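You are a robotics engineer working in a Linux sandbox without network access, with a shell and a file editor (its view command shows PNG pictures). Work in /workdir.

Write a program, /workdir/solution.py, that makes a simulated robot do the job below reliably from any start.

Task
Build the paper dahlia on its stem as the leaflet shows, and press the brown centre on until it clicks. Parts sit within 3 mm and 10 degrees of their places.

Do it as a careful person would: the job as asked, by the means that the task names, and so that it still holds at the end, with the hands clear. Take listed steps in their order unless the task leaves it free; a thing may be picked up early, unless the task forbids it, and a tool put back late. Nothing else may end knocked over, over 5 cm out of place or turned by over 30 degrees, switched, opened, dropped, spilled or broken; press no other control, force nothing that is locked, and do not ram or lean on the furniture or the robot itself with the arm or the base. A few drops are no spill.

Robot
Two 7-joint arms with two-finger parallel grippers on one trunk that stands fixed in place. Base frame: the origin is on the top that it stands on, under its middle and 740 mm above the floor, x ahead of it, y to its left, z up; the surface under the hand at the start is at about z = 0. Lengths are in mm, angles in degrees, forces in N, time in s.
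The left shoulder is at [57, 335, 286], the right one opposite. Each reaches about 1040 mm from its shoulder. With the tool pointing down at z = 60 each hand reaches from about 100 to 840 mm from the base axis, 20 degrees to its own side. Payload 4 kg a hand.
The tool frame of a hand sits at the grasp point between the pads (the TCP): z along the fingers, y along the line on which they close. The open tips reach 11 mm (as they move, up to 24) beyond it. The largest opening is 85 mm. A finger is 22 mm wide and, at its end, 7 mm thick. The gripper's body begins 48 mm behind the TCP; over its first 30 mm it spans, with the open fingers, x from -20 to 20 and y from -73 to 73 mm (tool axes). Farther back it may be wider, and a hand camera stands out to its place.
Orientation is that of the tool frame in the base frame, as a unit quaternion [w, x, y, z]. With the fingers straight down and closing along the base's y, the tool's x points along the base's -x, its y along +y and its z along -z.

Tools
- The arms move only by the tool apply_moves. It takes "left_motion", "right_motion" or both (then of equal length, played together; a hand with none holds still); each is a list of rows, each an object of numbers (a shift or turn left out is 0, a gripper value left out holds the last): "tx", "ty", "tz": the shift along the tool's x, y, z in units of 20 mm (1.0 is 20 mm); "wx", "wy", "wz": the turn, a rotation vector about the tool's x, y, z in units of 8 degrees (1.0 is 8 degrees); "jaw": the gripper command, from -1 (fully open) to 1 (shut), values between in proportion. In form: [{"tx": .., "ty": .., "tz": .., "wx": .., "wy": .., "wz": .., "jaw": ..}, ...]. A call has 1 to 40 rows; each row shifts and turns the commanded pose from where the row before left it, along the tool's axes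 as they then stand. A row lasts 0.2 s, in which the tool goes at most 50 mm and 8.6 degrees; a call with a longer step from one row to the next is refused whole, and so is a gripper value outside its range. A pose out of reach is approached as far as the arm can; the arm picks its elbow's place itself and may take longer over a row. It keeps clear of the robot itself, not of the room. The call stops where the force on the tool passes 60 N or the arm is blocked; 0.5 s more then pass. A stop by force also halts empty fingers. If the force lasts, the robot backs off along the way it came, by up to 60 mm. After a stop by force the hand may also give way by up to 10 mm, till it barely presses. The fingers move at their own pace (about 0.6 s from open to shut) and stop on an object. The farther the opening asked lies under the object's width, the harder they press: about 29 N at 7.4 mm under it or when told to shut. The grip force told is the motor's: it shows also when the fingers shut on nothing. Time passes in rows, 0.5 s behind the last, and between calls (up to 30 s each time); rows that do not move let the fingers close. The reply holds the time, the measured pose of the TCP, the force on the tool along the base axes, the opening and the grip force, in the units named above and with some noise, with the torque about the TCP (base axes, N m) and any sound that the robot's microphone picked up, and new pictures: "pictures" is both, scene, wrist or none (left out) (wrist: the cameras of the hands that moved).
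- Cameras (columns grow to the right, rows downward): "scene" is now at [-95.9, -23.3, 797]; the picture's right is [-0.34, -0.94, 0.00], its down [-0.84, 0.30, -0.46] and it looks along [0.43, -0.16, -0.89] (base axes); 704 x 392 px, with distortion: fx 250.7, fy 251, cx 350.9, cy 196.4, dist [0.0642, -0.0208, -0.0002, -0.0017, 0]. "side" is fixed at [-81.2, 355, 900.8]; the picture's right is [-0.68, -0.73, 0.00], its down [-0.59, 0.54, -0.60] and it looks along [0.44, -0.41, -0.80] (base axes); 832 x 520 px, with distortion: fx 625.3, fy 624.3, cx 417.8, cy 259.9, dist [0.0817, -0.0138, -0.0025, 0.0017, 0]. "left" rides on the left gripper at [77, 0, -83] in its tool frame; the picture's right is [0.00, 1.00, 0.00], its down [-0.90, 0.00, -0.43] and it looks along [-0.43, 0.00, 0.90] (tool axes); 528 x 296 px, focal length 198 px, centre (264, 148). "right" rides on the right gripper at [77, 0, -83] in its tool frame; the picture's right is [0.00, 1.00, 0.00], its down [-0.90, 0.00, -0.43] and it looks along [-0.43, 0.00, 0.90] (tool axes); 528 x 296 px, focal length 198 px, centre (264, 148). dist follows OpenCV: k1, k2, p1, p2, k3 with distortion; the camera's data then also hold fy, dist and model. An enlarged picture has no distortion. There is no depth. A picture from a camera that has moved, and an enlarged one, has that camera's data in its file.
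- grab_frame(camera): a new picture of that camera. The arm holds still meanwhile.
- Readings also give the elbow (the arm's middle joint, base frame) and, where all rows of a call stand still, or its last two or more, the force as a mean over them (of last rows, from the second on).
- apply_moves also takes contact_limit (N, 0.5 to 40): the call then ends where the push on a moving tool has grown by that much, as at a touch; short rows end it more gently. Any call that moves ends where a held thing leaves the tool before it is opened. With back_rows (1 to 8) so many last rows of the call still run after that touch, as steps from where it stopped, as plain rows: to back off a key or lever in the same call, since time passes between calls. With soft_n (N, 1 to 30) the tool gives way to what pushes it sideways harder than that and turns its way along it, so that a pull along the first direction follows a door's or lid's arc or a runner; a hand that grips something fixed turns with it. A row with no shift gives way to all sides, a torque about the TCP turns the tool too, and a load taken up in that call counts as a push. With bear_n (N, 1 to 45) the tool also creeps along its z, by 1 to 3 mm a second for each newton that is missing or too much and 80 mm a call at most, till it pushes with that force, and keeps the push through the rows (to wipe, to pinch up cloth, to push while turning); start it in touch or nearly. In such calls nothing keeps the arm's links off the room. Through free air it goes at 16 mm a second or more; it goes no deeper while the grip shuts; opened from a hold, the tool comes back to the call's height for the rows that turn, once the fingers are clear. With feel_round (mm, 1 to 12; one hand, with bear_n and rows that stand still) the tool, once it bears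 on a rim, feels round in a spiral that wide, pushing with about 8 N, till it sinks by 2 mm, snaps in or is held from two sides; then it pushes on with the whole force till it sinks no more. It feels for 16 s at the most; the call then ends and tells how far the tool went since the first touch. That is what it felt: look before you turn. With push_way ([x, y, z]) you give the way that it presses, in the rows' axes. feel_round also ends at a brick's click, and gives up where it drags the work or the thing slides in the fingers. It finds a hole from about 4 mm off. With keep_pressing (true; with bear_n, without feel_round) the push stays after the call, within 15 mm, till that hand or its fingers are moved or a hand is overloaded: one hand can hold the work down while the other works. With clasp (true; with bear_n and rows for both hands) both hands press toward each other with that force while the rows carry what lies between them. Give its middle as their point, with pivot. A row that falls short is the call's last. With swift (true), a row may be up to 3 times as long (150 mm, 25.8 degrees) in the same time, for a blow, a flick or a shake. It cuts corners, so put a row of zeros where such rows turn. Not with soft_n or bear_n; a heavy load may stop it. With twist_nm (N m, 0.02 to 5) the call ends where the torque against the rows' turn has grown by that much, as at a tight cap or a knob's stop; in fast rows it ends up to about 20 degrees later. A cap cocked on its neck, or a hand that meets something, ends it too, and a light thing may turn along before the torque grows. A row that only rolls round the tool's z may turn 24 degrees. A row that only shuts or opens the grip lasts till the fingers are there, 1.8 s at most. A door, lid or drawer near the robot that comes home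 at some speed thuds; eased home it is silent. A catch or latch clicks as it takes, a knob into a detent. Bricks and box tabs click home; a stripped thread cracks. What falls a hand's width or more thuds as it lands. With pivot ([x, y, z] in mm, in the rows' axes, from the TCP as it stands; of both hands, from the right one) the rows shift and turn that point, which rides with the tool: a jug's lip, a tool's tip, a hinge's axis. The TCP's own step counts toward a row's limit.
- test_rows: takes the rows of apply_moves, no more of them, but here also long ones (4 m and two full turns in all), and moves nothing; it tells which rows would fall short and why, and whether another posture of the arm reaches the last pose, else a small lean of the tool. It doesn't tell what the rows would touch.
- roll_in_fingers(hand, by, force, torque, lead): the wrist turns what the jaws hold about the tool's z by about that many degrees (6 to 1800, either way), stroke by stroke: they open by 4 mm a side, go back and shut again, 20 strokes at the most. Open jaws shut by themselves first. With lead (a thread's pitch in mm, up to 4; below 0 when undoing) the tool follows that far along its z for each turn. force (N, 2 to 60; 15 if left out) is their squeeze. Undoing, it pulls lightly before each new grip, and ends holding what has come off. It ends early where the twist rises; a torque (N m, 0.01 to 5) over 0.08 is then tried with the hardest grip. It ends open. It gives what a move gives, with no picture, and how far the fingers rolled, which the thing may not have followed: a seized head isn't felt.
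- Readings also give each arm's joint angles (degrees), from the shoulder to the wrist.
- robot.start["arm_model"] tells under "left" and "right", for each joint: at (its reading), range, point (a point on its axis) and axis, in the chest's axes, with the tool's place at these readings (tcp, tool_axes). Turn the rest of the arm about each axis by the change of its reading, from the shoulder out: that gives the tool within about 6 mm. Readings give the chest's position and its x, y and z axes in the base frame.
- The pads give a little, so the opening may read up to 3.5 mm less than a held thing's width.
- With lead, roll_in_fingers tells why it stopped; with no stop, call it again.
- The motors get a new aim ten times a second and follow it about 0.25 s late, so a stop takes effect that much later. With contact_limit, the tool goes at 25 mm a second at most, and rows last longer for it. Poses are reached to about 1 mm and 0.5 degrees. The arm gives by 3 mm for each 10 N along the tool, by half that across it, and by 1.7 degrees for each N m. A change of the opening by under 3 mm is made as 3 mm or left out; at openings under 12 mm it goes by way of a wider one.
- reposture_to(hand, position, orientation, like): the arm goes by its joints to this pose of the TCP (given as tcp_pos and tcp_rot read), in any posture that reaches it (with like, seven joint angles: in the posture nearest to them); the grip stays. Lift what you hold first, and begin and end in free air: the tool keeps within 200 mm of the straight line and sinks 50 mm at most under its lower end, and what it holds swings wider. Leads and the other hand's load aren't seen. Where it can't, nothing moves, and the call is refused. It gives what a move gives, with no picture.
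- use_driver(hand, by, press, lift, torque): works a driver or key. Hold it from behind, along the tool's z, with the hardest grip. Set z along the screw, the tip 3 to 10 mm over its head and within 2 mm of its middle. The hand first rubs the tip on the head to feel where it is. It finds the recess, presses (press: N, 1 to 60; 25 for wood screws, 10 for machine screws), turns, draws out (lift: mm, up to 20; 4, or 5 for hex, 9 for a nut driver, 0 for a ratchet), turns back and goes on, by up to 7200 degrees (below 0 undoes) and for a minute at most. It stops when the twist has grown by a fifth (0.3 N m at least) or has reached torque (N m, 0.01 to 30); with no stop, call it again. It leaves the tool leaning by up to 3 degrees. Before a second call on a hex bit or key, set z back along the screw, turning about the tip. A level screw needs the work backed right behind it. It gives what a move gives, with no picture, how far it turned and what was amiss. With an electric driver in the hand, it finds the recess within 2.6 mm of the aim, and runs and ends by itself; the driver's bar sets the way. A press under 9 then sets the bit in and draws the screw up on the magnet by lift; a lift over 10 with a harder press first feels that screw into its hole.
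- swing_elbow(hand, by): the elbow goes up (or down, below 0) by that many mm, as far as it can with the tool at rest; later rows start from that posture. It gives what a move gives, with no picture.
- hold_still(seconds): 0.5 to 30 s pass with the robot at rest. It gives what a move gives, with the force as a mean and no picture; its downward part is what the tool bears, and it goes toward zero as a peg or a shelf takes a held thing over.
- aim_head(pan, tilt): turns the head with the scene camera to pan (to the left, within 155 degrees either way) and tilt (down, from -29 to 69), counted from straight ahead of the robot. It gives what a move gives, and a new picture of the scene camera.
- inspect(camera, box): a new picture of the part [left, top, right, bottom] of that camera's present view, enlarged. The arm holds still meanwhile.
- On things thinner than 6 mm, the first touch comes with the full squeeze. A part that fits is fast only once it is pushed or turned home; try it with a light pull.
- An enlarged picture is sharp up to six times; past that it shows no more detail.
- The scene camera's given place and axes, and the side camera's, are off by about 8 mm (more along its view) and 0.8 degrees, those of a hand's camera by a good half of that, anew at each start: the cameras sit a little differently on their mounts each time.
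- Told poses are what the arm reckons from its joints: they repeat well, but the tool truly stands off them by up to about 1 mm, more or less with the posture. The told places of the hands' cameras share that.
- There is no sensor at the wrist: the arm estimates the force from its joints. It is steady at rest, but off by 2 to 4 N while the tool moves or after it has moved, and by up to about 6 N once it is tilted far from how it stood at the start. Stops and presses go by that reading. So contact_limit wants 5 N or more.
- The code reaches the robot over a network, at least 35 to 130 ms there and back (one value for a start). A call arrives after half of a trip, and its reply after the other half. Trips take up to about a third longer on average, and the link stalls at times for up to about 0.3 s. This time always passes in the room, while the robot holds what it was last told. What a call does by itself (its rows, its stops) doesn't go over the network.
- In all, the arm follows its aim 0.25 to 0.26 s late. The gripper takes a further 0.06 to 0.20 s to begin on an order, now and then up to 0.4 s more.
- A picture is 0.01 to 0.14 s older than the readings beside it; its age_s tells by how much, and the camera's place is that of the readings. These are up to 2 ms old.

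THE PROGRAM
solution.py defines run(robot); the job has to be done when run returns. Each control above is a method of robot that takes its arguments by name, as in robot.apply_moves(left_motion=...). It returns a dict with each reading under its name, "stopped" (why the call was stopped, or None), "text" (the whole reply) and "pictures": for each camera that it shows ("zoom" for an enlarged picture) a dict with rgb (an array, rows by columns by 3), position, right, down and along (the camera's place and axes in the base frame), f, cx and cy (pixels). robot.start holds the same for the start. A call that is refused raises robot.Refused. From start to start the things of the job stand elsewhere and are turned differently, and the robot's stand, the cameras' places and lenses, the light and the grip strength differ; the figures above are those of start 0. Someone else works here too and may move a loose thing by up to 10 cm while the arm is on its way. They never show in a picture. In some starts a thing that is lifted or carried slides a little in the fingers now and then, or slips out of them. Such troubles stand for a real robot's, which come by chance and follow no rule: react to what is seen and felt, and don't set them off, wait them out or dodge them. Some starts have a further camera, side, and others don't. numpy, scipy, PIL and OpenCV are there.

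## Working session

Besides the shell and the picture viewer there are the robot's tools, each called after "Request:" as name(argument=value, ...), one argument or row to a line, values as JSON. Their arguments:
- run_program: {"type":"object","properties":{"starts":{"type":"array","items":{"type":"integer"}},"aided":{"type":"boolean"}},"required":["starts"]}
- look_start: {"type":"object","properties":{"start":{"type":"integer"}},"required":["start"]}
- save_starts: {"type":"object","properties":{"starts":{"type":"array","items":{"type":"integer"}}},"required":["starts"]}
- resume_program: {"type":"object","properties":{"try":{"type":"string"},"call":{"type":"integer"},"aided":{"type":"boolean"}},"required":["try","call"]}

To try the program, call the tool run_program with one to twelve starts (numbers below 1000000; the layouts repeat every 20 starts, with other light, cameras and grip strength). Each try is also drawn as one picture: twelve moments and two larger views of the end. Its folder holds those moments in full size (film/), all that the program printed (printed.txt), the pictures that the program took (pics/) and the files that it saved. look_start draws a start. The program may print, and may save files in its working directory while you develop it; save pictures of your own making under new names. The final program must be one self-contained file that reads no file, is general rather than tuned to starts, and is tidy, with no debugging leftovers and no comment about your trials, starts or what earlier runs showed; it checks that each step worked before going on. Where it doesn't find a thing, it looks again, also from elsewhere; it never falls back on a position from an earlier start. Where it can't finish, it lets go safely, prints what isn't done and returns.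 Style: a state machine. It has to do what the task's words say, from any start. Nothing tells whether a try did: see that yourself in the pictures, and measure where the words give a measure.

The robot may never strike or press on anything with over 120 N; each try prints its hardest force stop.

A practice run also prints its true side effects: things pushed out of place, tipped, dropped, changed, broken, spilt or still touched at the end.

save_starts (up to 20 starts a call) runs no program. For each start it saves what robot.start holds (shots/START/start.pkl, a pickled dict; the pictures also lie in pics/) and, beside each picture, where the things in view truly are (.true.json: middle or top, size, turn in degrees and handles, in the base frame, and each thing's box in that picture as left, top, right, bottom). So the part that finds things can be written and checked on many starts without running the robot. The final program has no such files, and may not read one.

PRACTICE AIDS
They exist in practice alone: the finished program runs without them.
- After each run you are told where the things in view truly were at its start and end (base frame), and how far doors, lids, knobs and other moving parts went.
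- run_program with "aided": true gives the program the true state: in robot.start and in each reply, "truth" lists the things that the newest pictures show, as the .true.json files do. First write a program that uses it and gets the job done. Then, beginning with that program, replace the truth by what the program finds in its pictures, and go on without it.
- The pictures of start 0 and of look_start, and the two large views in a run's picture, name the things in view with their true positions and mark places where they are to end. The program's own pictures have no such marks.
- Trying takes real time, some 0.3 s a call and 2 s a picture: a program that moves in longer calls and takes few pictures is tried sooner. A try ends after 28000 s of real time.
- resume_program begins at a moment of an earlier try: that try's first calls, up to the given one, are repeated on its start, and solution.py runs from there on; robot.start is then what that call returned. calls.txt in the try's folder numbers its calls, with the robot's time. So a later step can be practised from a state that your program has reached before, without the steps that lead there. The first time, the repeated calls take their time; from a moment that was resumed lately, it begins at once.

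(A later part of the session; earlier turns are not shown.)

```bash
cd /workdir && for s in 31 37 38 43 44 45 48 59; do echo == $s; grep -E "^(calyx|largest|large|medium|small|stamen|brown).*: |While" runs/017_start$s/printed.txt; done; grep -n "" runs/017_start31/printed.txt | sed -n '/\[find\] medium/,$p' | head -120
```

```text
== 31
medium petal ring, grasp: the fingers do not get deep enough
medium petal ring, grasp: the fingers do not get deep enough
medium petal ring, grasp: the fingers do not get deep enough
medium petal ring, grasp: the fingers do not get deep enough
medium petal ring, grasp: the fingers do not get deep enough
medium petal ring, grasp: the fingers do not get deep enough
medium petal ring, grasp: the fingers do not get deep enough
medium petal ring, grasp: the fingers do not get deep enough
medium petal ring, grasp: the fingers do not get deep enough
medium petal ring, grasp: the fingers do not get deep enough
medium petal ring, grasp: the fingers do not get deep enough
medium petal ring, grasp: the fingers do not get deep enough
medium petal ring, grasp: the fingers do not get deep enough
medium petal ring, grasp: the fingers do not get deep enough
medium petal ring, grasp: the fingers do not get deep enough
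medium petal ring, grasp: the fingers do not get deep enough
medium petal ring, grasp: the fingers do not get deep enough
== 37
stamen ring, grasp: the left arm fell short
== 38
large petal ring, lift: the right arm was stopped: stopped in row 5 (right hand): the held thing left the tool; the commanded pose is now the measured one
== 43
== 44
== 45
largest petal ring, grasp: it has moved
== 48
large petal ring, grasp: it has moved
== 59
stamen ring, align: it is not in the fingers as it should be
stamen ring, align: it is not in the fingers as it should be
stamen ring, align: it is not in the fingers as it should be
71:[find] medium petal ring #198 t=279.1 right
72:[examine] medium petal ring #201 t=283.9 right
73:   choose left at[239.5 315.8 230. ] lean[0. 0.] yaw 144.0 wind 150 slack 61  0.0s
74:   d023 0.98 at[235.4 298.8   7. ] lean[-20.9  -0.1] yaw 178.5   TRUE c[235.0, 305.0, 21.0] yaw 179.0 tilt 21 z[-12.0, 54.0]
75:[grasp] medium petal ring #208 t=293.0 left
76:   choose left at[239.5 309.9  33. ] lean[-23.7  11.8] yaw -166.9 wind 171 slack 12 skew 12 0.0s
77:   d024 0.99 at[234.3 299.    6.6] lean[-21.   -0.3] yaw 178.6   TRUE c[235.0, 305.0, 21.0] yaw 179.0 tilt 21 z[-12.0, 54.0]
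78:   feel [ -7.5 -15.  -32.4] left 0.7 [239.6 313.7  40.5]
79:     #222 t=313.7 apply_moves stopped=stopped in row 5 (left hand): touch heard=None [239.6, 312.1, 36.1] [1.0, 0.2, 0.7] w 25.5 []
80:     #224 t=316.0 apply_moves stopped=stopped in row 4 (left hand): touch heard=None [238.9, 311.9, 36.4] [0.2, -0.1, 0.5] w 25.5 []
81:   feel [-1.6 -3.2 -7.2] left 4.4 [238.9 311.9  36.4]
82:medium petal ring, grasp: the fingers do not get deep enough
83:[recover] medium petal ring #224 t=316.0 left
84:[find] medium petal ring #225 t=317.6 left
85:[examine] medium petal ring #228 t=324.2 left
86:   choose left at[240.9 318.8 230. ] lean[0. 0.] yaw 145.0 wind 150 slack 62  0.0s
87:   d025 0.99 at[235.3 299.2   6. ] lean[-20.4  -0. ] yaw 117.9   TRUE c[235.0, 305.0, 21.0] yaw 178.0 tilt 21 z[-12.0, 54.0]
88:[grasp] medium petal ring #236 t=333.3 left
89:   choose left at[239.4 310.1  32.1] lean[-23.3  11.9] yaw -167.0 wind 171 slack 12 skew 12 0.0s
90:   d026 0.98 at[234.7 299.1   6.5] lean[-20.9  -0.2] yaw 117.9   TRUE c[235.0, 305.0, 21.0] yaw 178.0 tilt 21 z[-12.0, 54.0]
91:   feel [ -7.3 -14.6 -33.4] left -1.5 [240.4 313.1  38.1]
92:     #253 t=355.9 apply_moves stopped=stopped in row 4 (left hand): touch heard=None [239.1, 311.4, 36.4] [0.0, 0.2, 0.8] w 24.9 []
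93:     #255 t=358.1 apply_moves stopped=stopped in row 3 (left hand): touch heard=None [239.5, 311.5, 36.4] [-0.5, 1.1, 1.0] w 24.9 []
94:   feel [-1.6 -3.2 -7.2] left 4.0 [239.5 311.5  36.4]
95:medium petal ring, grasp: the fingers do not get deep enough
96:[recover] medium petal ring #255 t=358.1 left
97:[find] medium petal ring #256 t=359.8 left
98:[examine] medium petal ring #259 t=366.4 left
99:   choose left at[236.8 313.4 230. ] lean[0. 0.] yaw 143.2 wind 150 slack 59  0.0s
100:   d027 0.99 at[235.3 299.3   6.7] lean[-20.6  -0.1] yaw -121.4   TRUE c[235.0, 305.0, 21.0] yaw 179.0 tilt 21 z[-12.0, 54.0]
101:[grasp] medium petal ring #267 t=375.4 left
102:   choose left at[239.4 310.3  32.7] lean[-23.4  11.9] yaw -167.0 wind 171 slack 12 skew 12 0.0s
103:   d028 0.98 at[234.7 299.1   6.6] lean[-20.8  -0.3] yaw -121.3   TRUE c[235.0, 305.0, 21.0] yaw 179.0 tilt 21 z[-12.0, 54.0]
104:   feel [ -7.1 -14.6 -33.4] left -1.0 [239.4 312.7  39.1]
105:     #279 t=393.9 apply_moves stopped=stopped in row 4 (left hand): touch heard=None [239.4, 312.1, 36.1] [-1.3, 1.9, -0.9] w 24.9 []
106:     #281 t=396.1 apply_moves stopped=stopped in row 4 (left hand): touch heard=None [239.4, 312.1, 36.2] [-2.1, 1.1, 0.7] w 24.9 []
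107:   feel [-1.6 -3.2 -7.2] left 4.3 [239.4 312.1  36.2]
108:medium petal ring, grasp: the fingers do not get deep enough
109:[recover] medium petal ring #281 t=396.1 left
110:[find] medium petal ring #282 t=397.8 left
111:[examine] medium petal ring #285 t=404.5 left
112:   choose left at[239.2 316.  230. ] lean[0. 0.] yaw 144.1 wind 150 slack 61  0.0s
113:   d029 0.97 at[234.7 299.2   8. ] lean[-21.  -0.] yaw 119.8   TRUE c[235.0, 305.0, 21.0] yaw 180.0 tilt 21 z[-12.0, 54.0]
114:[grasp] medium petal ring #293 t=414.0 left
115:   choose left at[238.8 310.4  33.9] lean[-23.8  11.9] yaw -167.0 wind 171 slack 12 skew 12 0.0s
116:   d030 0.99 at[233.6 299.    6.8] lean[-21.   -0.1] yaw 119.8   TRUE c[235.0, 305.0, 21.0] yaw 180.0 tilt 21 z[-12.0, 54.0]
117:   feel [ -7.4 -14.6 -33.3] left -1.3 [239.7 312.7  38.6]
118:     #308 t=435.0 apply_moves stopped=stopped in row 4 (left hand): touch heard=None [239.2, 312.2, 36.3] [0.5, 0.9, 0.5] w 25.3 []
119:     #310 t=437.3 apply_moves stopped=stopped in row 4 (left hand): touch heard=None [239.4, 312.0, 36.4] [0.8, -1.7, 0.0] w 25.3 []
120:   feel [-1.6 -3.2 -7.2] left 4.5 [239.4 312.   36.4]
121:medium petal ring, grasp: the fingers do not get deep enough
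122:[recover] medium petal ring #310 t=437.3 left
123:[find] medium petal ring #311 t=438.9 left
124:[examine] medium petal ring #314 t=445.7 left
125:   choose left at[241.  318.8 230. ] lean[0. 0.] yaw 145.0 wind 150 slack 62  0.0s
126:   d031 0.98 at[235.4 299.    5.9] lean[-20.3   0. ] yaw 179.4   TRUE c[235.0, 305.0, 21.0] yaw 179.0 tilt 21 z[-12.0, 54.0]
127:[grasp] medium petal ring #322 t=455.1 left
128:   choose left at[239.5 309.8  32. ] lean[-23.1  11.9] yaw -167.1 wind 172 slack 12 skew 12 0.0s
129:   d032 0.99 at[234.1 299.2   6.6] lean[-20.8  -0.2] yaw 179.3   TRUE c[235.0, 305.0, 21.0] yaw 179.0 tilt 21 z[-12.0, 54.0]
130:   feel [ -7.  -14.4 -33.3] left 0.9 [239.6 313.4  40.8]
131:     #334 t=473.8 apply_moves stopped=stopped in row 5 (left hand): touch heard=None [238.9, 311.5, 36.4] [0.3, 0.5, 2.2] w 25.5 []
132:     #336 t=476.1 apply_moves stopped=stopped in row 4 (left hand): touch heard=None [238.7, 311.6, 36.3] [0.3, -0.3, -1.0] w 25.5 []
133:   feel [-1.6 -3.2 -7.2] left 3.7 [238.7 311.6  36.3]
134:medium petal ring, grasp: the fingers do not get deep enough
135:[recover] medium petal ring #336 t=476.1 left
136:[find] medium petal ring #337 t=477.8 left
137:[examine] medium petal ring #340 t=484.4 left
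138:   choose left at[237.3 313.4 230. ] lean[0. 0.] yaw 143.2 wind 150 slack 60  0.0s
139:   d033 0.99 at[235.6 299.1   6.1] lean[-20.4   0. ] yaw -179.8   TRUE c[235.0, 305.0, 21.0] yaw -180.0 tilt 21 z[-12.0, 54.0]
140:[grasp] medium petal ring #348 t=493.7 left
141:   choose left at[239.7 309.9  32.1] lean[-23.2  12. ] yaw -167.2 wind 171 slack 12 skew 12 0.0s
142:   d034 1.00 at[234.  299.3   6.6] lean[-20.7  -0.2] yaw -179.9   TRUE c[235.0, 305.0, 21.0] yaw -180.0 tilt 21 z[-12.0, 54.0]
143:   feel [ -7.3 -14.7 -32.8] left 0.4 [239.9 313.7  40.1]
144:     #363 t=514.7 apply_moves stopped=stopped in row 4 (left hand): touch heard=None [239.8, 311.8, 36.3] [-1.7, 0.4, 2.0] w 24.9 []
145:     #365 t=517.1 apply_moves stopped=stopped in row 4 (left hand): touch heard=None [238.9, 311.5, 36.3] [-2.7, 0.2, 1.0] w 24.9 []
146:   feel [-1.6 -3.2 -7.2] left 4.6 [238.9 311.5  36.3]
147:medium petal ring, grasp: the fingers do not get deep enough
148:[recover] medium petal ring #365 t=517.1 left
149:[find] medium petal ring #366 t=518.7 left
150:[examine] medium petal ring #369 t=525.2 left
151:   choose left at[239.4 316.1 230. ] lean[0. 0.] yaw 144.1 wind 150 slack 61  0.0s
152:   d035 0.99 at[235.6 299.2   6.5] lean[-20.4   0. ] yaw 119.6   TRUE c[235.0, 305.0, 21.0] yaw 180.0 tilt 21 z[-12.0, 53.0]
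153:[grasp] medium petal ring #377 t=534.2 left
154:   choose left at[239.8 310.   32.6] lean[-23.2  11.9] yaw -167.2 wind 171 slack 12 skew 12 0.0s
155:   d036 0.99 at[234.1 299.6   6.6] lean[-20.7  -0.2] yaw 119.5   TRUE c[235.0, 305.0, 21.0] yaw 180.0 tilt 21 z[-12.0, 53.0]
156:   feel [ -7.5 -14.7 -33.3] left -1.2 [239.3 312.9  39. ]
157:     #391 t=555.0 apply_moves stopped=stopped in row 5 (left hand): touch heard=None [238.7, 312.7, 36.1] [-2.6, 1.8, 0.9] w 25.3 []
158:     #393 t=557.3 apply_moves stopped=stopped in row 4 (left hand): touch heard=None [239.2, 312.6, 36.2] [-1.1, 1.3, 1.2] w 25.3 []
159:   feel [-1.6 -3.2 -7.2] left 4.1 [239.2 312.6  36.2]
160:medium petal ring, grasp: the fingers do not get deep enough
161:[recover] medium petal ring #393 t=557.3 left
162:[find] medium petal ring #394 t=558.9 left
163:[examine] medium petal ring #397 t=565.4 left
164:   choose left at[241.2 319.2 230. ] lean[0. 0.] yaw 145.1 wind 150 slack 62  0.0s
165:   d037 1.00 at[235.6 299.2   5.9] lean[-20.2   0. ] yaw -120.2   TRUE c[235.0, 305.0, 21.0] yaw 180.0 tilt 21 z[-12.0, 53.0]
166:[grasp] medium petal ring #405 t=574.6 left
167:   choose left at[239.7 309.9  32. ] lean[-23.   11.9] yaw -167.1 wind 172 slack 12 skew 12 0.0s
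168:   d038 0.99 at[234.2 299.5   6.5] lean[-20.7  -0.2] yaw -120.2   TRUE c[235.0, 305.0, 21.0] yaw 180.0 tilt 21 z[-12.0, 53.0]
169:   feel [ -6.9 -14.7 -33.2] left 1.2 [239.4 314.1  40.9]
170:     #418 t=595.8 apply_moves stopped=stopped in row 5 (left hand): touch heard=None [239.6, 312.1, 36.4] [-0.2, 1.8, 0.0] w 24.9 []
171:     #420 t=598.2 apply_moves stopped=stopped in row 4 (left hand): touch heard=None [238.9, 311.8, 36.1] [-1.1, -0.1, 0.2] w 24.9 []
172:   feel [-1.6 -3.2 -7.2] left 3.9 [238.9 311.8  36.1]
173:medium petal ring, grasp: the fingers do not get deep enough
174:[recover] medium petal ring #420 t=598.2 left
175:[find] medium petal ring #421 t=599.9 left
176:[examine] medium petal ring #424 t=606.5 left
177:   choose left at[237.3 313.5 230. ] lean[0. 0.] yaw 143.2 wind 150 slack 60  0.0s
178:   d039 0.99 at[235.6 299.5   6.1] lean[-20.2   0. ] yaw -0.8   TRUE c[235.0, 305.0, 21.0] yaw 179.0 tilt 21 z[-12.0, 53.0]
179:[grasp] medium petal ring #432 t=615.6 left
180:   choose left at[239.7 310.3  32.2] lean[-23.   11.9] yaw -167.1 wind 172 slack 12 skew 12 0.0s
181:   d040 0.98 at[234.1 299.7   6.5] lean[-20.6  -0.2] yaw -0.8   TRUE c[235.0, 305.0, 21.0] yaw 179.0 tilt 21 z[-12.0, 53.0]
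182:   feel [ -7.3 -14.3 -33. ] left 0.7 [239.6 314.1  40.4]
183:     #442 t=632.9 apply_moves stopped=stopped in row 5 (left hand): touch heard=None [239.3, 312.1, 36.2] [-1.2, 0.0, 1.9] w 25.3 []
184:     #444 t=635.1 apply_moves stopped=stopped in row 4 (left hand): touch heard=None [239.1, 312.4, 36.1] [0.6, 0.9, 1.6] w 25.3 []
185:   feel [-1.6 -3.2 -7.2] left 4.4 [239.1 312.4  36.1]
186:medium petal ring, grasp: the fingers do not get deep enough
187:[recover] medium petal ring #444 t=635.1 left
188:[find] medium petal ring #445 t=636.8 left
189:[examine] medium petal ring #448 t=643.3 left
190:   choose left at[239.5 316.3 230. ] lean[0. 0.] yaw 144.1 wind 150 slack 61  0.0s
```

View /workdir/runs/017_start31/film.png

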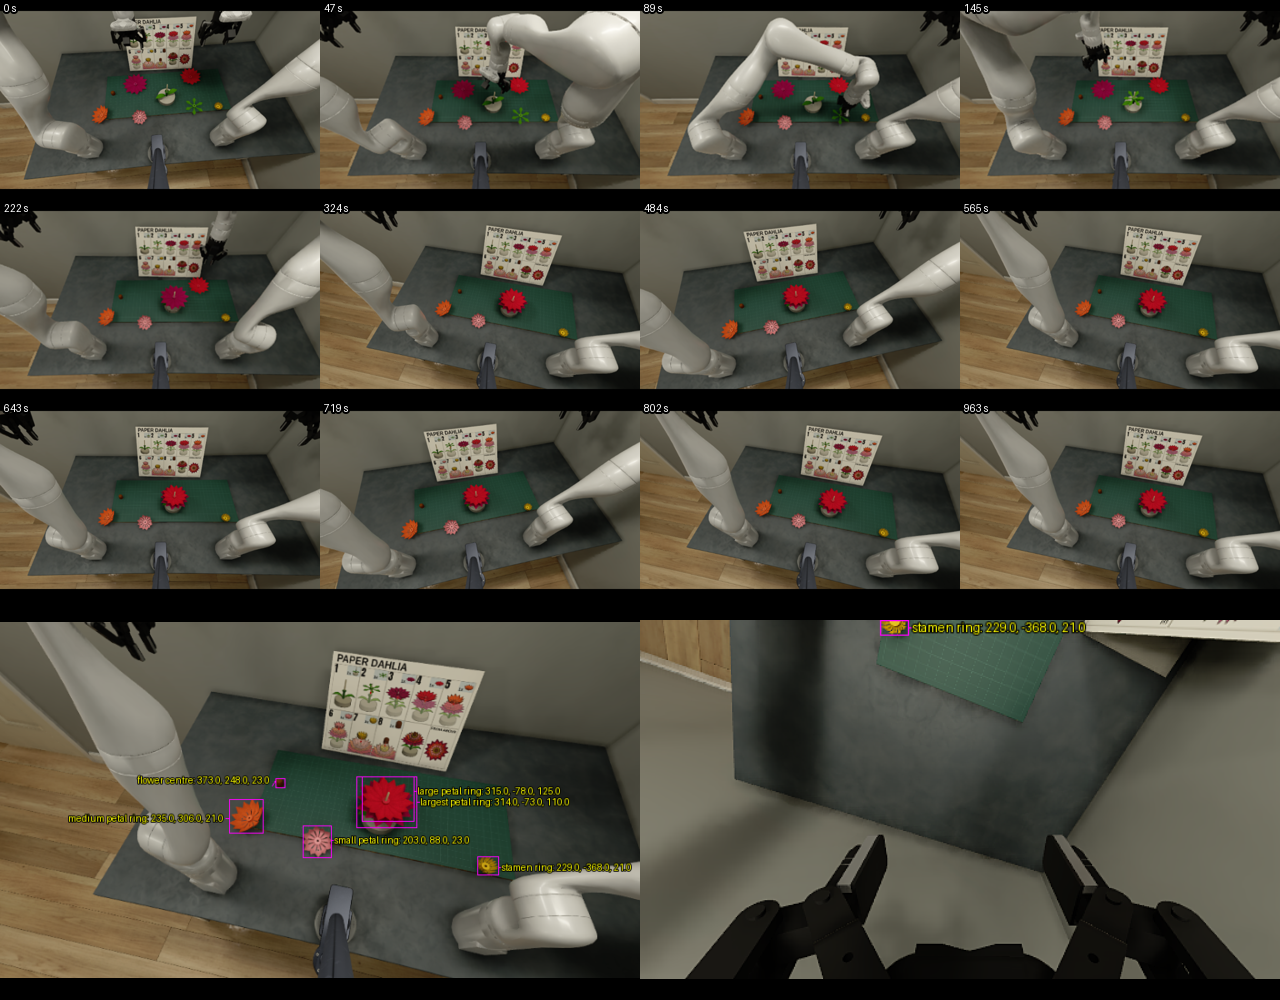

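```bash
cd /workdir && grep -n "stopped=" runs/017_start31/printed.txt | grep -v "touch heard" | head; grep -n -i "force\|60" runs/017_start31/calls.txt | head; head -5 runs/017_start31/calls.txt; sed -n 1,70p runs/017_start31/printed.txt | cut -c1-220
```

```text
223:     #522 t=752.6 apply_moves stopped=stopped in row 4 (left hand): the force on the tool passed its limit at 60 N (the readings are from after the stop) heard=None [238.5, 312.7, 36.2] [-0.9, -0.3, 1.2] w 25.3 []
60:60 78.4 s inspect
160:160 220.8 s test_rows
260:260 366.8 s test_rows
360:360 511.6 s apply_moves
422:422 605.1 s apply_moves
423:423 606.5 s aim_head
424:424 606.7 s inspect
425:425 607.0 s test_rows
426:426 608.2 s apply_moves
460:460 660.5 s hold_still
1 3.4 s apply_moves
2 6.0 s apply_moves
3 7.2 s aim_head
4 7.3 s inspect
5 11.6 s apply_moves
[survey] calyx #0 t=0 left
   mat at[379.6 -85.2   9. ] lean[0. 0.] yaw -89.5 [378.1 153.9] stand [332.8 -82.3   9. ] leaflet at[ 559.2 -101.     0. ] lean[0. 0.] yaw -1.6 218.0
[calibrate] calyx #4 t=7.2 left
   mount [-0.7, -0.87, -0.61, 0.05, -0.6, 0.11] stand [314.64, -76.83, 9.0] from [312.8 -74.3   9. ] share 0.83
   mount [-2.59, 4.49, -13.85, 0.64, -0.05, -0.19] stand [316.12, -74.79, 9.0] from [320.6 -74.8   9. ] share 0.86
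[find] calyx #53 t=66.1 right
[examine] calyx #56 t=71.6 right
   choose left at[ 246.5 -238.   230. ] lean[0. 0.] yaw 98.3 wind 170 slack 69  0.0s
   d001 1.00 at[ 245.4 -235.3    8. ] lean[-0.4 -0. ] yaw 108.6   TRUE c[246.0, -233.0, 14.0] yaw -11.0 tilt 0 z[9.0, 19.0]
[grasp] calyx #63 t=83.2 left
   choose left at[ 245.4 -235.1   36. ] lean[-0.4 -0. ] yaw 78.6 wind 150 slack 123 skew 0 0.0s
   d002 0.99 at[ 245.6 -234.6    8.7] lean[0.  0.7] yaw 108.7   TRUE c[246.0, -233.0, 14.0] yaw -11.0 tilt 0 z[9.0, 19.0]
   feel [ -0.7  -0.3 -37. ] left 0.9 [ 246.3 -234.5   45.6]
   feel [-0.1  0.  -8. ] left 0.0 [ 246. -235.   37.]
[lift] calyx #74 t=99.7 left
   d003 0.97 at[ 245.8 -234.2  201.2] lean[-0.5  0.8] yaw 107.6 | rel at[  0.4   0.6 -29. ] lean[0.2 0.7] yaw 28.8 w 20.0  TRUE c[246.0, -233.0, 207.0] yaw -13.0 tilt 0 z[202.0, 212.0]
[align] calyx #78 t=104.2 left
   d004 0.98 at[315.2 -76.9 173.9] lean[ 0.6 -0. ] yaw 90.6 | rel at[  0.5  -0.  -29. ] lean[0.2 0.5] yaw 28.7 w 20.0  TRUE c[315.0, -76.0, 180.0] yaw -30.0 tilt 1 z[174.0, 186.0]
[thread] calyx #83 t=109.8 left
   feel [ -0.   -0.  -75.9] left -0.2 [315.4 -76.8 126.8]
[seat] calyx #84 t=118.5 left
   d005 0.85 at[315.5 -76.6  98. ] lean[0.  0.1] yaw 90.5 | rel at[  0.   0. -29.] lean[0.1 0.5] yaw 28.7 w 20.0  TRUE c[315.0, -75.0, 104.0] yaw -30.0 tilt 1 z[98.0, 110.0]
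   feel [-0.  -0.  -4.5] left -0.3 [315.3 -76.6 122.2]
[verify] calyx #89 t=124.6 left
   d006 0.91 at[315.  -76.7  93.1] lean[0.  0.3] yaw -90.2   TRUE c[315.0, -75.0, 99.0] yaw -30.0 tilt 0 z[94.0, 104.0]
[find] largest petal ring #95 t=130.8 left
[examine] largest petal ring #98 t=136.3 left
     test_rows: right hand would fall short: row 4, 5, 6, 7, 8, 9, 10, 11 (row 4: joint 1 at its end (1 is at the shoulder); short by 29.0 mm and 2.0 degrees; another posture of the arm reaches the last pose)
   choose left at[436.9 114.7 230. ] lean[0. 0.] yaw -140.1 wind 250 slack 217  0.0s
   d007 0.97 at[430.5 110.3   8.3] lean[-0.3 -0.4] yaw -69.8   TRUE c[427.0, 112.0, 16.0] yaw -173.0 tilt 0 z[9.0, 22.0]
[grasp] largest petal ring #106 t=145.7 left
   choose left at[430.3 110.4  36.2] lean[-0.3 -0.4] yaw 125.2 wind 156 slack 185 skew 0 0.0s
   d008 0.97 at[430.  110.5   8.5] lean[-0.4 -0.3] yaw -69.8   TRUE c[427.0, 112.0, 16.0] yaw -173.0 tilt 0 z[9.0, 22.0]
   feel [  0.1  -0.4 -37.1] left -0.8 [429.8 111.   43.7]
   feel [ 0.  -0.1 -8. ] left 2.2 [429.6 110.5  37.9]
[lift] largest petal ring #125 t=172.0 left
   d009 0.97 at[428.7 111.  199.4] lean[-0.7 -0. ] yaw -64.3 | rel at[  1.    1.2 -30.2] lean[0.3 0.1] yaw 170.8 w 18.5  TRUE c[426.0, 111.0, 207.0] yaw -167.0 tilt 0 z[199.0, 214.0]
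[align] largest petal ring #129 t=176.6 left
   d010 0.98 at[314.8 -78.8 174.5] lean[ 0.4 -0.1] yaw -141.1 | rel at[ -0.2   0.2 -29.9] lean[ 0.3 -0. ] yaw 170.8 w 18.5  TRUE c[314.0, -75.0, 181.0] yaw 116.0 tilt 1 z[174.0, 189.0]
   d011 0.98 at[314.8 -76.4 174.3] lean[-0.2 -0.1] yaw -140.6 | rel at[  0.2   0.1 -29.5] lean[0.2 0. ] yaw 170.8 w 18.5  TRUE c[313.0, -73.0, 181.0] yaw 117.0 tilt 0 z[174.0, 188.0]
[thread] largest petal ring #137 t=185.6 left
   feel [ -0.   -0.  -66.3] left 2.4 [314.9 -76.9 139.9]
[seat] largest petal ring #138 t=193.5 left
   d012 0.91 at[315.1 -77.  110. ] lean[-0.2 -0.1] yaw -140.7 | rel at[  0.1   0.  -30. ] lean[0.2 0. ] yaw 170.8 w 18.5  TRUE c[314.0, -73.0, 117.0] yaw 117.0 tilt 0 z[110.0, 124.0]
   feel [-0.  -0.  -6.5] left 0.2 [314.9 -76.5 133.7]
[verify] largest petal ring #143 t=199.6 left
   d013 0.93 at[314.8 -77.2 103.6] lean[-0.5  0.1] yaw -37.7   TRUE c[314.0, -73.0, 111.0] yaw 117.0 tilt 0 z[104.0, 117.0]
[find] large petal ring #149 t=205.6 left
[examine] large petal ring #152 t=211.1 left
   choose right at[ 467.5 -256.6  230. ] lean[0. 0.] yaw 160.8 wind 210 slack 235  0.0s
   d014 1.00 at[ 455.2 -247.2    8.5] lean[-0.5  0.1] yaw -26.0   TRUE c[452.0, -247.0, 20.0] yaw 180.0 tilt 0 z[9.0, 31.0]
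[grasp] large petal ring #159 t=219.0 right
   choose right at[ 455.2 -247.    36.8] lean[-0.5  0.1] yaw -131.0 wind 144 slack 161 skew 0 0.0s
   d015 1.00 at[ 455.1 -246.9    9.3] lean[-0.1 -0.2] yaw -26.1   TRUE c[452.0, -247.0, 20.0] yaw 180.0 tilt 0 z[9.0, 31.0]
   feel [ -0.1   0.2 -37. ] left 0.2 [ 455.2 -246.6   45.8]
   feel [ 0. -0. -8.] left 0.7 [ 454.4 -247.1   38.5]
[lift] large petal ring #174 t=242.3 right
   d016 0.92 at[ 454.9 -247.2  199.9] lean[-0.6  0.7] yaw -27.3 | rel at[  0.3   0.8 -29.3] lean[ 0.2 -0.9] yaw 103.7 w 20.0  TRUE c[452.0, -247.0, 211.0] yaw 178.0 tilt 1 z[198.0, 224.0]
[align] large petal ring #178 t=246.8 right
   d017 0.93 at[317.3 -75.  174. ] lean[0.1 0.5] yaw 64.4 | rel at[  1.1   0.8 -29.4] lean[-0.5 -0.6] yaw 103.5 w 20.0  TRUE c[316.0, -78.0, 185.0] yaw -90.0 tilt 0 z[174.0, 196.0]
   d018 0.93 at[316.6 -75.2 173.8] lean[0.  0.5] yaw 64.8 | rel at[  1.6   0.9 -29.5] lean[-0.5 -0.6] yaw 103.5 w 20.0  TRUE c[315.0, -78.0, 185.0] yaw -89.0 tilt 0 z[174.0, 196.0]
[thread] large petal ring #186 t=256.1 right
   feel [ -0.   -0.  -55.8] left -0.3 [314.4 -75.  147.3]
[seat] large petal ring #187 t=262.9 right
   d019 0.82 at[315.7 -75.  118. ] lean[-0.   0.2] yaw 64.7 | rel at[  1.5   0.7 -29.1] lean[-0.3 -0.8] yaw 103.4 w 20.0  TRUE c[315.0, -77.0, 129.0] yaw -89.0 tilt 0 z[118.0, 140.0]
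   feel [-0.  -0.  -4.5] left 0.6 [314.7 -74.8 143.3]
[verify] large petal ring #192 t=273.4 right
   d020 0.93 at[315.6 -74.9 114.3] lean[-0.1  0.1] yaw -38.2   TRUE c[315.0, -78.0, 125.0] yaw -90.0 tilt 0 z[114.0, 136.0]
   d021 0.97 at[316.  -75.1 104. ] lean[0.1 0.2] yaw -89.0   TRUE c[314.0, -73.0, 110.0] yaw 117.0 tilt 0 z[104.0, 117.0]
   d022 0.64 at[316.  -75.3 104.7] lean[-1.   0.3] yaw -66.3   TRUE c[314.0, -73.0, 110.0] yaw 117.0 tilt 0 z[104.0, 117.0]
```

```bash
cd /workdir && grep -B12 -A22 "fell short" runs/017_start37/printed.txt | cut -c1-260; echo; grep -B10 -A12 "left the tool" runs/017_start38/printed.txt | cut -c1-220 | head -40; echo; grep -B22 -A32 "not in the fingers" runs/017_start59/printed.txt | cut -c1-240 | head -80
```

```text
   d044 0.94 at[315.5 -24.4 113.2] lean[-0.   0.5] yaw -91.6   TRUE c[317.0, -24.0, 125.0] yaw 11.0 tilt 0 z[114.0, 136.0]
   d045 0.94 at[315.5 -24.4 113.2] lean[-0.   0.5] yaw -40.2   TRUE c[317.0, -24.0, 125.0] yaw 11.0 tilt 0 z[114.0, 136.0]
   d046 0.98 at[315.5 -24.5 103.2] lean[-0.   0.2] yaw -91.0   TRUE c[312.0, -26.0, 110.0] yaw -142.0 tilt 0 z[104.0, 117.0]
   d047 0.98 at[315.5 -24.5 103.2] lean[-0.   0.2] yaw -39.6   TRUE c[312.0, -26.0, 110.0] yaw -142.0 tilt 0 z[104.0, 117.0]
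[find] stamen ring #325 t=413.9 right
[examine] stamen ring #328 t=419.3 right
   choose right at[ 196.6 -323.6  230. ] lean[0. 0.] yaw 154.7 wind 210 slack 38  0.0s
   d048 0.80 at[ 209.5 -317.5    6.5] lean[  0.  -37.6] yaw -0.4   TRUE c[201.0, -318.0, 18.0] yaw -105.0 tilt 38 z[-10.0, 46.0]
[grasp] stamen ring #335 t=426.9 right
     test_rows: left hand would fall short: row 6, 7, 8, 9, 10, 11, 12 (row 6: the arm would meet the other arm; short by 15.0 mm and 2.0 degrees; no clear posture reaches the last pose from here; it does with the tool turned by [-14.0, 3.0, -5.0
   choose left at[ 193.5 -313.1   37.2] lean[-17.  -12.1] yaw -150.1 wind 292 slack 160 skew 30 0.1s
     #340 t=440.8 apply_moves stopped= heard=None [183.3, -300.1, 213.5] [-1.0, -0.2, -0.1] w 56.1 ['left hand out of reach, approached as far as the arm can: row 22 (row 22: the arm would meet the other arm; short by 22.0 mm and 0.0 degrees)']
stamen ring, grasp: the left arm fell short
[recover] stamen ring #340 t=440.8 left
[find] stamen ring #341 t=442.4 left
[examine] stamen ring #344 t=448.8 left
   choose right at[ 196.1 -322.4  230. ] lean[0. 0.] yaw 155.2 wind 210 slack 37  0.0s
   d049 0.80 at[ 209.2 -317.7    6.9] lean[ -0.  -37.9] yaw -108.5   TRUE c[201.0, -318.0, 18.0] yaw -105.0 tilt 38 z[-10.0, 46.0]
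[grasp] stamen ring #351 t=456.2 right
     test_rows: left hand would fall short: row 6, 7, 8, 9, 10, 11, 12 (row 6: the arm would meet the other arm; short by 16.0 mm and 3.0 degrees; no clear posture reaches the last pose from here; it does with the tool turned by [-14.0, 3.0, -5.0
     test_rows: left hand would fall short: row 7, 8, 9, 10, 11, 12 (row 7: the arm would meet the other arm; short by 46.0 mm and 0.0 degrees; another posture of the arm reaches the last pose)
   choose left at[ 194.3 -312.6   37.6] lean[-19.5  -7.9] yaw -151.1 wind 289 slack 170 skew 35 0.1s
   d050 0.89 at[ 206.3 -318.8    7.8] lean[ -0.1 -38.4] yaw -108.7   TRUE c[201.0, -318.0, 18.0] yaw -105.0 tilt 38 z[-10.0, 46.0]
   feel [  5.4 -12.1 -34.7] left -0.7 [ 190.  -311.5   45.1]
   feel [ 1.1 -2.7 -7.5] left 0.5 [ 191.3 -313.9   38.2]
[lift] stamen ring #378 t=493.9 left
   d051 0.82 at[ 206.1 -319.4  199.9] lean[ -0.6 -40.6] yaw -108.7 | rel at[-11.6   1.5 -32.1] lean[ 2.  36.5] yaw 35.7 w 45.9  TRUE c[201.0, -318.0, 210.0] yaw -104.0 tilt 40 z[181.0, 238.0]
[set_down] stamen ring #382 t=498.2 left
     test_rows: left hand would fall short: row 5, 6, 7, 8, 9, 10, 11 (row 5: the arm would meet the other arm; short by 3.0 mm and 14.0 degrees; another posture of the arm reaches the last pose)
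     test_rows: left hand would fall short: row 5, 6, 7, 8, 9, 10, 11 (row 5: the arm would meet the other arm; short by 5.0 mm and 16.0 degrees; another posture of the arm reaches the last pose)
   choose left at[ 267.3 -269.3   42. ] lean[-12.5  34.3] yaw -160.0 wind 255 slack 61  0.4s
   feel [ -0.4   0.2 -45.5] left 1.0 [ 268.6 -269.6   42. ]
[find] stamen ring #389 t=510.3 left
[examine] stamen ring #392 t=517.4 left
   choose left at[ 267.2 -283.5  230. ] lean[0. 0.] yaw 78.8 wind 150 slack 23  0.0s

[examine] large petal ring #166 t=217.2 left
   choose right at[ 400.4 -163.7  230. ] lean[0. 0.] yaw 136.5 wind 250 slack 208  0.0s
   d014 1.00 at[ 391.8 -159.4    8. ] lean[-0.2  0.1] yaw -98.1   TRUE c[390.0, -156.0, 20.0] yaw 108.0 tilt 0 z[9.0, 31.0]
[grasp] large petal ring #173 t=225.2 right
   choose right at[ 391.8 -159.3   36.2] lean[-0.2  0.1] yaw -128.1 wind 156 slack 132 skew 0 0.0s
   d015 1.00 at[ 391.4 -159.4    9.4] lean[-0.1 -0.2] yaw -98.0   TRUE c[390.0, -156.0, 20.0] yaw 108.0 tilt 0 z[9.0, 31.0]
   feel [  0.1  -0.2 -36.8] left 0.9 [ 391.1 -159.    46.6]
     #187 t=245.9 apply_moves stopped=stopped in row 5 (right hand): touch heard=None [390.8, -159.7, 38.5] [-1.5, 1.5, 1.7] w 25.2 []
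   feel [ 0. -0. -8.] left 0.8 [ 390.8 -159.7   38.5]
[lift] large petal ring #189 t=247.9 right
     #190 t=249.8 apply_moves stopped=stopped in row 5 (right hand): the held thing left the tool heard=None [390.5, -159.9, 93.6] [-1.0, 0.3, -1.1] w 11.2 []
large petal ring, lift: the right arm was stopped: stopped in row 5 (right hand): the held thing left the tool; the commanded pose is now the measured one
[recover] large petal ring #190 t=249.8 right
[find] large petal ring #192 t=252.4 right
[examine] large petal ring #195 t=257.5 right
   choose right at[ 400.  -162.7  230. ] lean[0. 0.] yaw 136.7 wind 250 slack 208  0.0s
   d016 1.00 at[ 393.  -160.1    9. ] lean[-0.2 -0.3] yaw 169.0   TRUE c[391.0, -156.0, 20.0] yaw 118.0 tilt 0 z[9.0, 31.0]
[grasp] large petal ring #203 t=267.8 right
   choose right at[ 392.9 -160.    37.2] lean[-0.2 -0.3] yaw -116.0 wind 144 slack 131 skew 0 0.0s
   d017 1.00 at[ 392.2 -159.9    9.4] lean[-0.  -0.2] yaw 169.0   TRUE c[391.0, -156.0, 20.0] yaw 118.0 tilt 0 z[9.0, 31.0]
   feel [ -0.1  -0.2 -36.8] left 0.5 [ 392.1 -159.3   46.2]
     #217 t=289.0 apply_moves stopped=stopped in row 5 (right hand): touch heard=None [393.2, -159.8, 38.4] [0.0, 1.5, 0.9] w 24.5 []
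   feel [ 0. -0. -8.] left 1.1 [ 393.2 -159.8   38.4]
[lift] large petal ring #219 t=291.1 right

   feel [  4.6  -8.8 -35.7] left 0.3 [ 188.7 -324.9   46. ]
   feel [ 1.  -1.9 -7.7] left 0.4 [ 189.2 -327.4   38.6]
[lift] stamen ring #361 t=501.4 left
   d055 0.91 at[ 198.2 -333.3  193.7] lean[ -6.5 -19.9] yaw -108.0 | rel at[ -5.3  -0.2 -36.1] lean[ 1.5 14.5] yaw 35.5 w 45.5  TRUE c[195.0, -332.0, 205.0] yaw 72.0 tilt 21 z[186.0, 225.0]
[set_down] stamen ring #365 t=505.8 left
   choose left at[ 254.2 -227.6   45.5] lean[12.6 -7.3] yaw 60.0 wind 136 slack 72  0.4s
     #368 t=519.4 apply_moves stopped=stopped in row 24 (left hand): touch heard=None [254.6, -227.6, 45.4] [2.0, 0.9, 0.8] w 45.5 []
   feel [ -0.3  -0.5 -46.8] left 0.9 [ 254.6 -227.6   45.4]
[find] stamen ring #370 t=522.2 left
[examine] stamen ring #373 t=529.3 left
   choose left at[ 261.2 -231.9  230. ] lean[0. 0.] yaw 79.8 wind 150 slack 70  0.0s
   d056 0.89 at[ 255.6 -223.8    8.5] lean[-0.  -0.2] yaw 23.6   TRUE c[256.0, -224.0, 21.0] yaw -84.0 tilt 0 z[9.0, 33.0]
[grasp] stamen ring #381 t=541.1 left
   choose left at[ 255.4 -223.8   44.6] lean[-0.  -0.2] yaw 95.6 wind 166 slack 128 skew 0 0.0s
   d057 0.93 at[ 255.5 -223.2    8.5] lean[-0.3 -0.1] yaw 23.6   TRUE c[256.0, -224.0, 21.0] yaw -84.0 tilt 0 z[9.0, 33.0]
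   feel [  0.2  -0.5 -37.2] left -1.0 [ 255.2 -222.7   51.5]
   feel [ 0. -0. -8.] left -0.3 [ 254.9 -222.9   44.2]
[lift] stamen ring #405 t=574.9 left
   d058 0.91 at[ 255.2 -223.5  191.2] lean[-0.1  0.1] yaw 23.2 | rel at[  0.8   0.3 -37.3] lean[ 0.5 -0.3] yaw -72.2 w 45.5  TRUE c[256.0, -225.0, 204.0] yaw -85.0 tilt 0 z[192.0, 217.0]
[align] stamen ring #409 t=579.3 left
   d059 0.36 at[316.8 -22.4 174.4] lean[-1.1 -2.2] yaw -18.4 | rel at[  3.6   0.1 -36.9] lean[-1.9 -1. ] yaw -71.8 w 45.1  TRUE c[313.0, -26.0, 228.0] yaw -127.0 tilt 2 z[215.0, 240.0]
   d060 0.44 at[307.4 -36.6 177.2] lean[-18.4  10.7] yaw -7.7 | rel at[-13.4  -0.8 -34.3] lean[-1.9 20.7] yaw -61.0 w 45.1  TRUE c[313.0, -26.0, 228.0] yaw -127.0 tilt 2 z[215.0, 240.0]
stamen ring, align: it is not in the fingers as it should be
[recover] stamen ring #413 t=584.7 left
[align] stamen ring #414 t=589.5 left
   d061 0.37 at[315.  -25.2 174.4] lean[-4.6  6.1] yaw -6.4 | rel at[ -0.3  -0.1 -36.6] lean[2.8 7.3] yaw -59.3 w 45.1  TRUE c[314.0, -26.0, 227.0] yaw -127.0 tilt 2 z[214.0, 240.0]
   d062 0.37 at[318.7 -20.9 173. ] lean[ 16.1 -14.7] yaw -6.8 | rel at[  5.4  -0.5 -38. ] lean[ -1.3 -21.8] yaw -59.8 w 45.1  TRUE c[314.0, -26.0, 227.0] yaw -127.0 tilt 2 z[214.0, 240.0]
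stamen ring, align: it is not in the fingers as it should be
[recover] stamen ring #419 t=593.6 left
[align] stamen ring #420 t=598.5 left
   d063 0.38 at[318.5 -20.9 171.9] lean[ 3.  -1.9] yaw -10.6 | rel at[  5.3  -0.2 -39.1] lean[ 1.  -3.6] yaw -64.0 w 45.1  TRUE c[314.0, -26.0, 227.0] yaw -127.0 tilt 2 z[214.0, 240.0]
   d064 0.39 at[307.5 -36.5 176.5] lean[-19.5  14.1] yaw -5.7 | rel at[-13.8  -0.7 -34.6] lean[ 0.4 23.9] yaw -58.9 w 45.1  TRUE c[314.0, -26.0, 227.0] yaw -127.0 tilt 2 z[214.0, 240.0]
stamen ring, align: it is not in the fingers as it should be
[recover] stamen ring #429 t=605.8 left
[set_down] stamen ring #430 t=610.7 left
   choose left at[412.7 122.8  46.4] lean[-0.3 -0.1] yaw 120.0 wind 151 slack 167  0.5s
   feel [ -0.8   1.1 -45.2] left -1.1 [412.5 122.9  44.3]
[find] stamen ring #435 t=623.0 left
[examine] stamen ring #438 t=628.6 left
   choose right at[422.8 125.9 230. ] lean[0. 0.] yaw -138.4 wind 190 slack 83  0.0s
   d065 0.89 at[414.1 121.    8.1] lean[-0.5 -0.2] yaw 83.8   TRUE c[413.0, 122.0, 21.0] yaw -60.0 tilt 0 z[9.0, 33.0]
[grasp] stamen ring #445 t=637.5 right
   choose left at[413.9 121.3  44.2] lean[-0.5 -0.2] yaw 119.8 wind 150 slack 167 skew 0 0.0s
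   d066 0.90 at[412.7 123.    8.4] lean[-0.3 -0.1] yaw 83.6   TRUE c[413.0, 122.0, 21.0] yaw -60.0 tilt 0 z[9.0, 33.0]
   feel [  0.1  -0.8 -37.3] left -1.6 [411.9 123.2  50.8]
   feel [ 0. -0. -8.] left 0.3 [412.9 123.1  44.9]
[lift] stamen ring #475 t=679.0 left
   d067 0.92 at[412.1 123.3 193. ] lean[-0.4  0.5] yaw 83.7 | rel at[  1.3  -0.2 -36.7] lean[ 0.4 -0.3] yaw -36.0 w 45.5  TRUE c[413.0, 122.0, 206.0] yaw -60.0 tilt 1 z[194.0, 218.0]
[align] stamen ring #479 t=683.4 left
   d068 0.50 at[313.8 -21.9 179.5] lean[ 8.3 -1.1] yaw 19.6 | rel at[  2.6   1.9 -31.7] lean[ 4.4 -7.4] yaw -33.3 w 45.1  TRUE c[312.0, -25.0, 196.0] yaw -127.0 tilt 6 z[181.0, 210.0]
   d069 0.92 at[311.3 -23.2 183.3] lean[3.3 5.1] yaw 16.9 | rel at[  0.1   3.1 -27.9] lean[6.3 0.3] yaw -36.0 w 45.1  TRUE c[312.0, -25.0, 196.0] yaw -127.0 tilt 6 z[181.0, 210.0]
   d070 0.92 at[314.7 -24.7 174.2] lean[0.1 0.1] yaw 17.3 | rel at[ -0.    3.2 -27.7] lean[6.5 0.3] yaw -36.1 w 45.1  TRUE c[315.0, -26.0, 187.0] yaw -127.0 tilt 1 z[174.0, 199.0]
[thread] stamen ring #491 t=698.2 left
   feel [ -0.   -0.  -26.2] left -0.5 [315.1 -24.4 175.3]
[seat] stamen ring #492 t=702.4 left
   d071 0.90 at[315.2 -24.3 147.5] lean[ 0.3 -0.1] yaw 17.4 | rel at[ -0.    3.1 -27.8] lean[6.4 0. ] yaw -36.0 w 45.1  TRUE c[315.0, -25.0, 160.0] yaw -127.0 tilt 1 z[148.0, 172.0]
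   feel [-0. -0. -4.] left 0.0 [315.3 -24.3 171.5]
[verify] stamen ring #497 t=708.6 left
   d072 0.90 at[314.7 -24.6 142.6] lean[-0.2  0. ] yaw 15.7   TRUE c[315.0, -25.0, 156.0] yaw -128.0 tilt 0 z[144.0, 168.0]
   d073 0.93 at[314.6 -23.9 132.1] lean[-0.4  0.2] yaw -93.2   TRUE c[315.0, -25.0, 150.0] yaw -33.0 tilt 0 z[134.0, 166.0]
   d074 0.93 at[314.6 -23.9 132.1] lean[-0.4  0.2] yaw -33.2   TRUE c[315.0, -25.0, 150.0] yaw -33.0 tilt 0 z[134.0, 166.0]
   d075 0.96 at[314.8 -24.7 123.2] lean[-0.2  0.4] yaw -91.9   TRUE c[315.0, -25.0, 139.0] yaw -92.0 tilt 0 z[124.0, 153.0]
   d076 0.96 at[314.8 -24.7 123.2] lean[-0.1  0.4] yaw -31.9   TRUE c[315.0, -25.0, 139.0] yaw -92.0 tilt 0 z[124.0, 153.0]
   d077 0.95 at[314.8 -24.5 112.8] lean[-0.6  0.2] yaw -90.7   TRUE c[315.0, -27.0, 125.0] yaw -91.0 tilt 0 z[114.0, 136.0]
   d078 0.95 at[314.8 -24.5 112.8] lean[-0.6  0.2] yaw -39.2   TRUE c[315.0, -27.0, 125.0] yaw -91.0 tilt 0 z[114.0, 136.0]
```

```bash
cd /workdir && grep -B6 -A8 "has moved" runs/017_start45/printed.txt runs/017_start48/printed.txt -h | cut -c1-200; ls runs/017_start59 | grep -E "d05[89]|d06[0-9]" | head -30; cat mont.py; python3 mont.py /tmp/m.png 3 0.6 0 runs/017_start59/d058*.jpg runs/017_start59/d059*.jpg runs/017_start59/d061*.jpg runs/017_start59/d067*.jpg runs/017_start59/d069*.jpg runs/017_start59/d070*.jpg; echo; grep -h -B4 "^\[lift\] medium" runs/01[27]*/printed.txt | grep -E "feel|choose" | cut -c1-160
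```

```text
[examine] largest petal ring #106 t=136.4 left
   choose right at[455.9 139.5 230. ] lean[0. 0.] yaw -120.1 wind 170 slack 54  0.0s
   d009 0.95 at[447.9 140.8   9.2] lean[-0.4 -0.4] yaw -129.6   TRUE c[446.0, 140.0, 16.0] yaw 179.0 tilt 0 z[9.0, 22.0]
[grasp] largest petal ring #113 t=145.2 right
   choose left at[447.7 141.   37.2] lean[-0.4 -0.4] yaw 125.4 wind 152 slack 185 skew 0 0.0s
   d010 0.32 at[452.5 135.5   7.6] lean[-6.4 -0.1] yaw -129.1   TRUE c[405.0, 87.0, 16.0] yaw 179.0 tilt 0 z[9.0, 22.0]
largest petal ring, grasp: it has moved
[recover] largest petal ring #119 t=157.9 left
[find] largest petal ring #120 t=159.9 left
[examine] largest petal ring #123 t=164.4 left
   choose right at[410.2  88.1 230. ] lean[0. 0.] yaw -159.9 wind 210 slack 117  0.0s
   d011 0.95 at[406.3  87.1   9.1] lean[-0.6 -0.4] yaw 24.9   TRUE c[405.0, 87.0, 16.0] yaw 179.0 tilt 0 z[9.0, 22.0]
[grasp] largest petal ring #130 t=173.8 right
   choose right at[406.2  87.4  37.1] lean[-0.6 -0.4] yaw -95.1 wind 146 slack 171 skew 0 0.0s
   d012 0.95 at[406.6  87.3   9.6] lean[-0.3 -0.2] yaw 24.9   TRUE c[405.0, 87.0, 16.0] yaw 179.0 tilt 0 z[9.0, 22.0]
--
[examine] large petal ring #165 t=226.4 left
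   choose right at[ 453.6 -202.4  230. ] lean[0. 0.] yaw 148.5 wind 230 slack 235  0.0s
   d015 0.99 at[ 442.  -191.1    8.4] lean[-0.1  0.2] yaw -149.0   TRUE c[444.0, -192.0, 20.0] yaw 5.0 tilt 0 z[9.0, 31.0]
[grasp] large petal ring #172 t=235.0 right
   choose right at[ 442.1 -191.    36.6] lean[-0.1  0.2] yaw -134.0 wind 154 slack 165 skew 0 0.0s
   d016 0.27 at[ 439.8 -191.6   11.7] lean[-3.2  2.8] yaw -150.0   TRUE c[408.0, -157.0, 20.0] yaw 5.0 tilt 0 z[9.0, 31.0]
large petal ring, grasp: it has moved
[recover] large petal ring #177 t=242.5 right
[find] large petal ring #178 t=244.7 right
[examine] large petal ring #181 t=249.2 right
   choose right at[ 418.6 -171.6  230. ] lean[0. 0.] yaw 114.3 wind 270 slack 219  0.0s
   d017 0.98 at[ 405.4 -156.1    8.5] lean[0.4 0.1] yaw -149.6   TRUE c[408.0, -157.0, 20.0] yaw 5.0 tilt 0 z[9.0, 31.0]
[grasp] large petal ring #189 t=259.1 right
   choose right at[ 405.4 -156.4   36.8] lean[0.4 0.1] yaw 165.4 wind 221 slack 144 skew 0 0.0s
   d018 1.00 at[ 405.2 -156.1    9.5] lean[ 0.  -0.5] yaw -149.6   TRUE c[408.0, -157.0, 20.0] yaw 5.0 tilt 0 z[9.0, 31.0]
d058_lift_stamen.jpg
d058_lift_stamen.pkl
d059_align_stamen.jpg
d059_align_stamen.pkl
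d060_align_stamen.jpg
d060_align_stamen.pkl
d061_align_stamen.jpg
d061_align_stamen.pkl
d062_align_stamen.jpg
d062_align_stamen.pkl
d063_align_stamen.jpg
d063_align_stamen.pkl
d064_align_stamen.jpg
d064_align_stamen.pkl
d065_examine_stamen.jpg
d065_examine_stamen.pkl
d066_grasp_stamen.jpg
d066_grasp_stamen.pkl
d067_lift_stamen.jpg
d067_lift_stamen.pkl
d068_align_stamen.jpg
d068_align_stamen.pkl
d069_align_stamen.jpg
d069_align_stamen.pkl
import sys,cv2,numpy as np
# mont.py out cols scale flip files...
out,cols,sc,flip=sys.argv[1],int(sys.argv[2]),float(sys.argv[3]),int(sys.argv[4])
ims=[]
for f in sys.argv[5:]:
    im=cv2.imread(f)
    if flip==1: im=im[::-1,::-1].copy()
    if flip==2: im=im[:,max(0,im.shape[1]//2-im.shape[0]//2):im.shape[1]//2+im.shape[0]//2].copy()
    im=cv2.resize(im,None,fx=sc,fy=sc,interpolation=cv2.INTER_CUBIC if sc>1 else cv2.INTER_AREA)
    cv2.putText(im,f.split('/')[-1][:-4],(3,14),0,0.5,(0,255,255),1); ims.append(im)
H=max(i.shape[0] for i in ims);W=max(i.shape[1] for i in ims)
ims=[cv2.copyMakeBorder(i,0,H-i.shape[0],0,W-i.shape[1],0) for i in ims]
while len(ims)%cols: ims.append(np.zeros_like(ims[0]))
cv2.imwrite(out,np.vstack([np.hstack(ims[i:i+cols]) for i in range(0,len(ims),cols)]))

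   feel [  0.2   2.7 -37.1] left -1.3 [246.1 315.9  44.1]
   feel [ 0.   0.6 -8. ] left 3.0 [245.9 315.4  40.1]
   feel [ -7.5 -14.3 -32.3] left 0.7 [240.  313.8  40.4]
   feel [-1.6 -3.2 -7.2] left 3.2 [238.9 311.6  36.3]
   feel [ -0.   -0.3 -36.9] left 1.0 [252.5 201.6  47.1]
   feel [ 0. -0. -8.] left 1.4 [253.1 201.8  39.6]
   choose right at[257.3 335.   36.1] lean[4.1 0.3] yaw -91.0 wind 164 slack 43 skew 4 0.0s
   feel [  0.    2.1 -36.6] left 0.6 [259.7 337.   46.1]
   feel [ 0.   0.6 -8. ] left 1.8 [259.2 337.6  39.7]
   feel [ -7.2  -1.8 -36.3] left 1.1 [236.3 394.2  46.5]
   feel [-1.6 -0.3 -7.8] left 2.4 [234.9 394.4  40. ]
   feel [  0.4   2.8 -37.1] left -0.2 [259.6 336.6  45.1]
   feel [ 0.   0.6 -8. ] left 2.7 [259.5 337.2  39.8]
   feel [ -7.8  -0.9 -36.3] left -1.0 [235.7 395.4  44.5]
   feel [-1.6 -0.3 -7.8] left 2.2 [234.8 394.2  39.9]
   choose right at[213.5 255.7  36.7] lean[-0.2  0.1] yaw -68.8 wind 144 slack 109 skew 0 0.0s
   feel [ -0.   -0.2 -37. ] left 1.4 [213.9 255.5  47.1]
   feel [-0.  0. -8.] left 0.6 [213.8 255.7  38.3]
   feel [ -0.3  -0.2 -37. ] left 1.6 [250.1 231.4  47.7]
   feel [-0. -0. -8.] left 0.9 [251.1 231.2  39.3]
   feel [ -3.9 -10.  -35.3] left 1.1 [244.4 373.4  40.9]
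   feel [-0.8 -2.2 -7.7] left 2.3 [244.2 372.3  34.1]
   feel [  0.4  -9.7 -35.8] left -1.1 [311.  366.5  39.5]
   feel [ 0.2 -2.1 -7.7] left 1.2 [311.4 366.4  34. ]
   feel [ 11.9   3.4 -34.8] left 1.2 [197.2 243.9  44.9]
   feel [ 2.6  0.8 -7.5] left 2.4 [199.  244.7  38.8]
```

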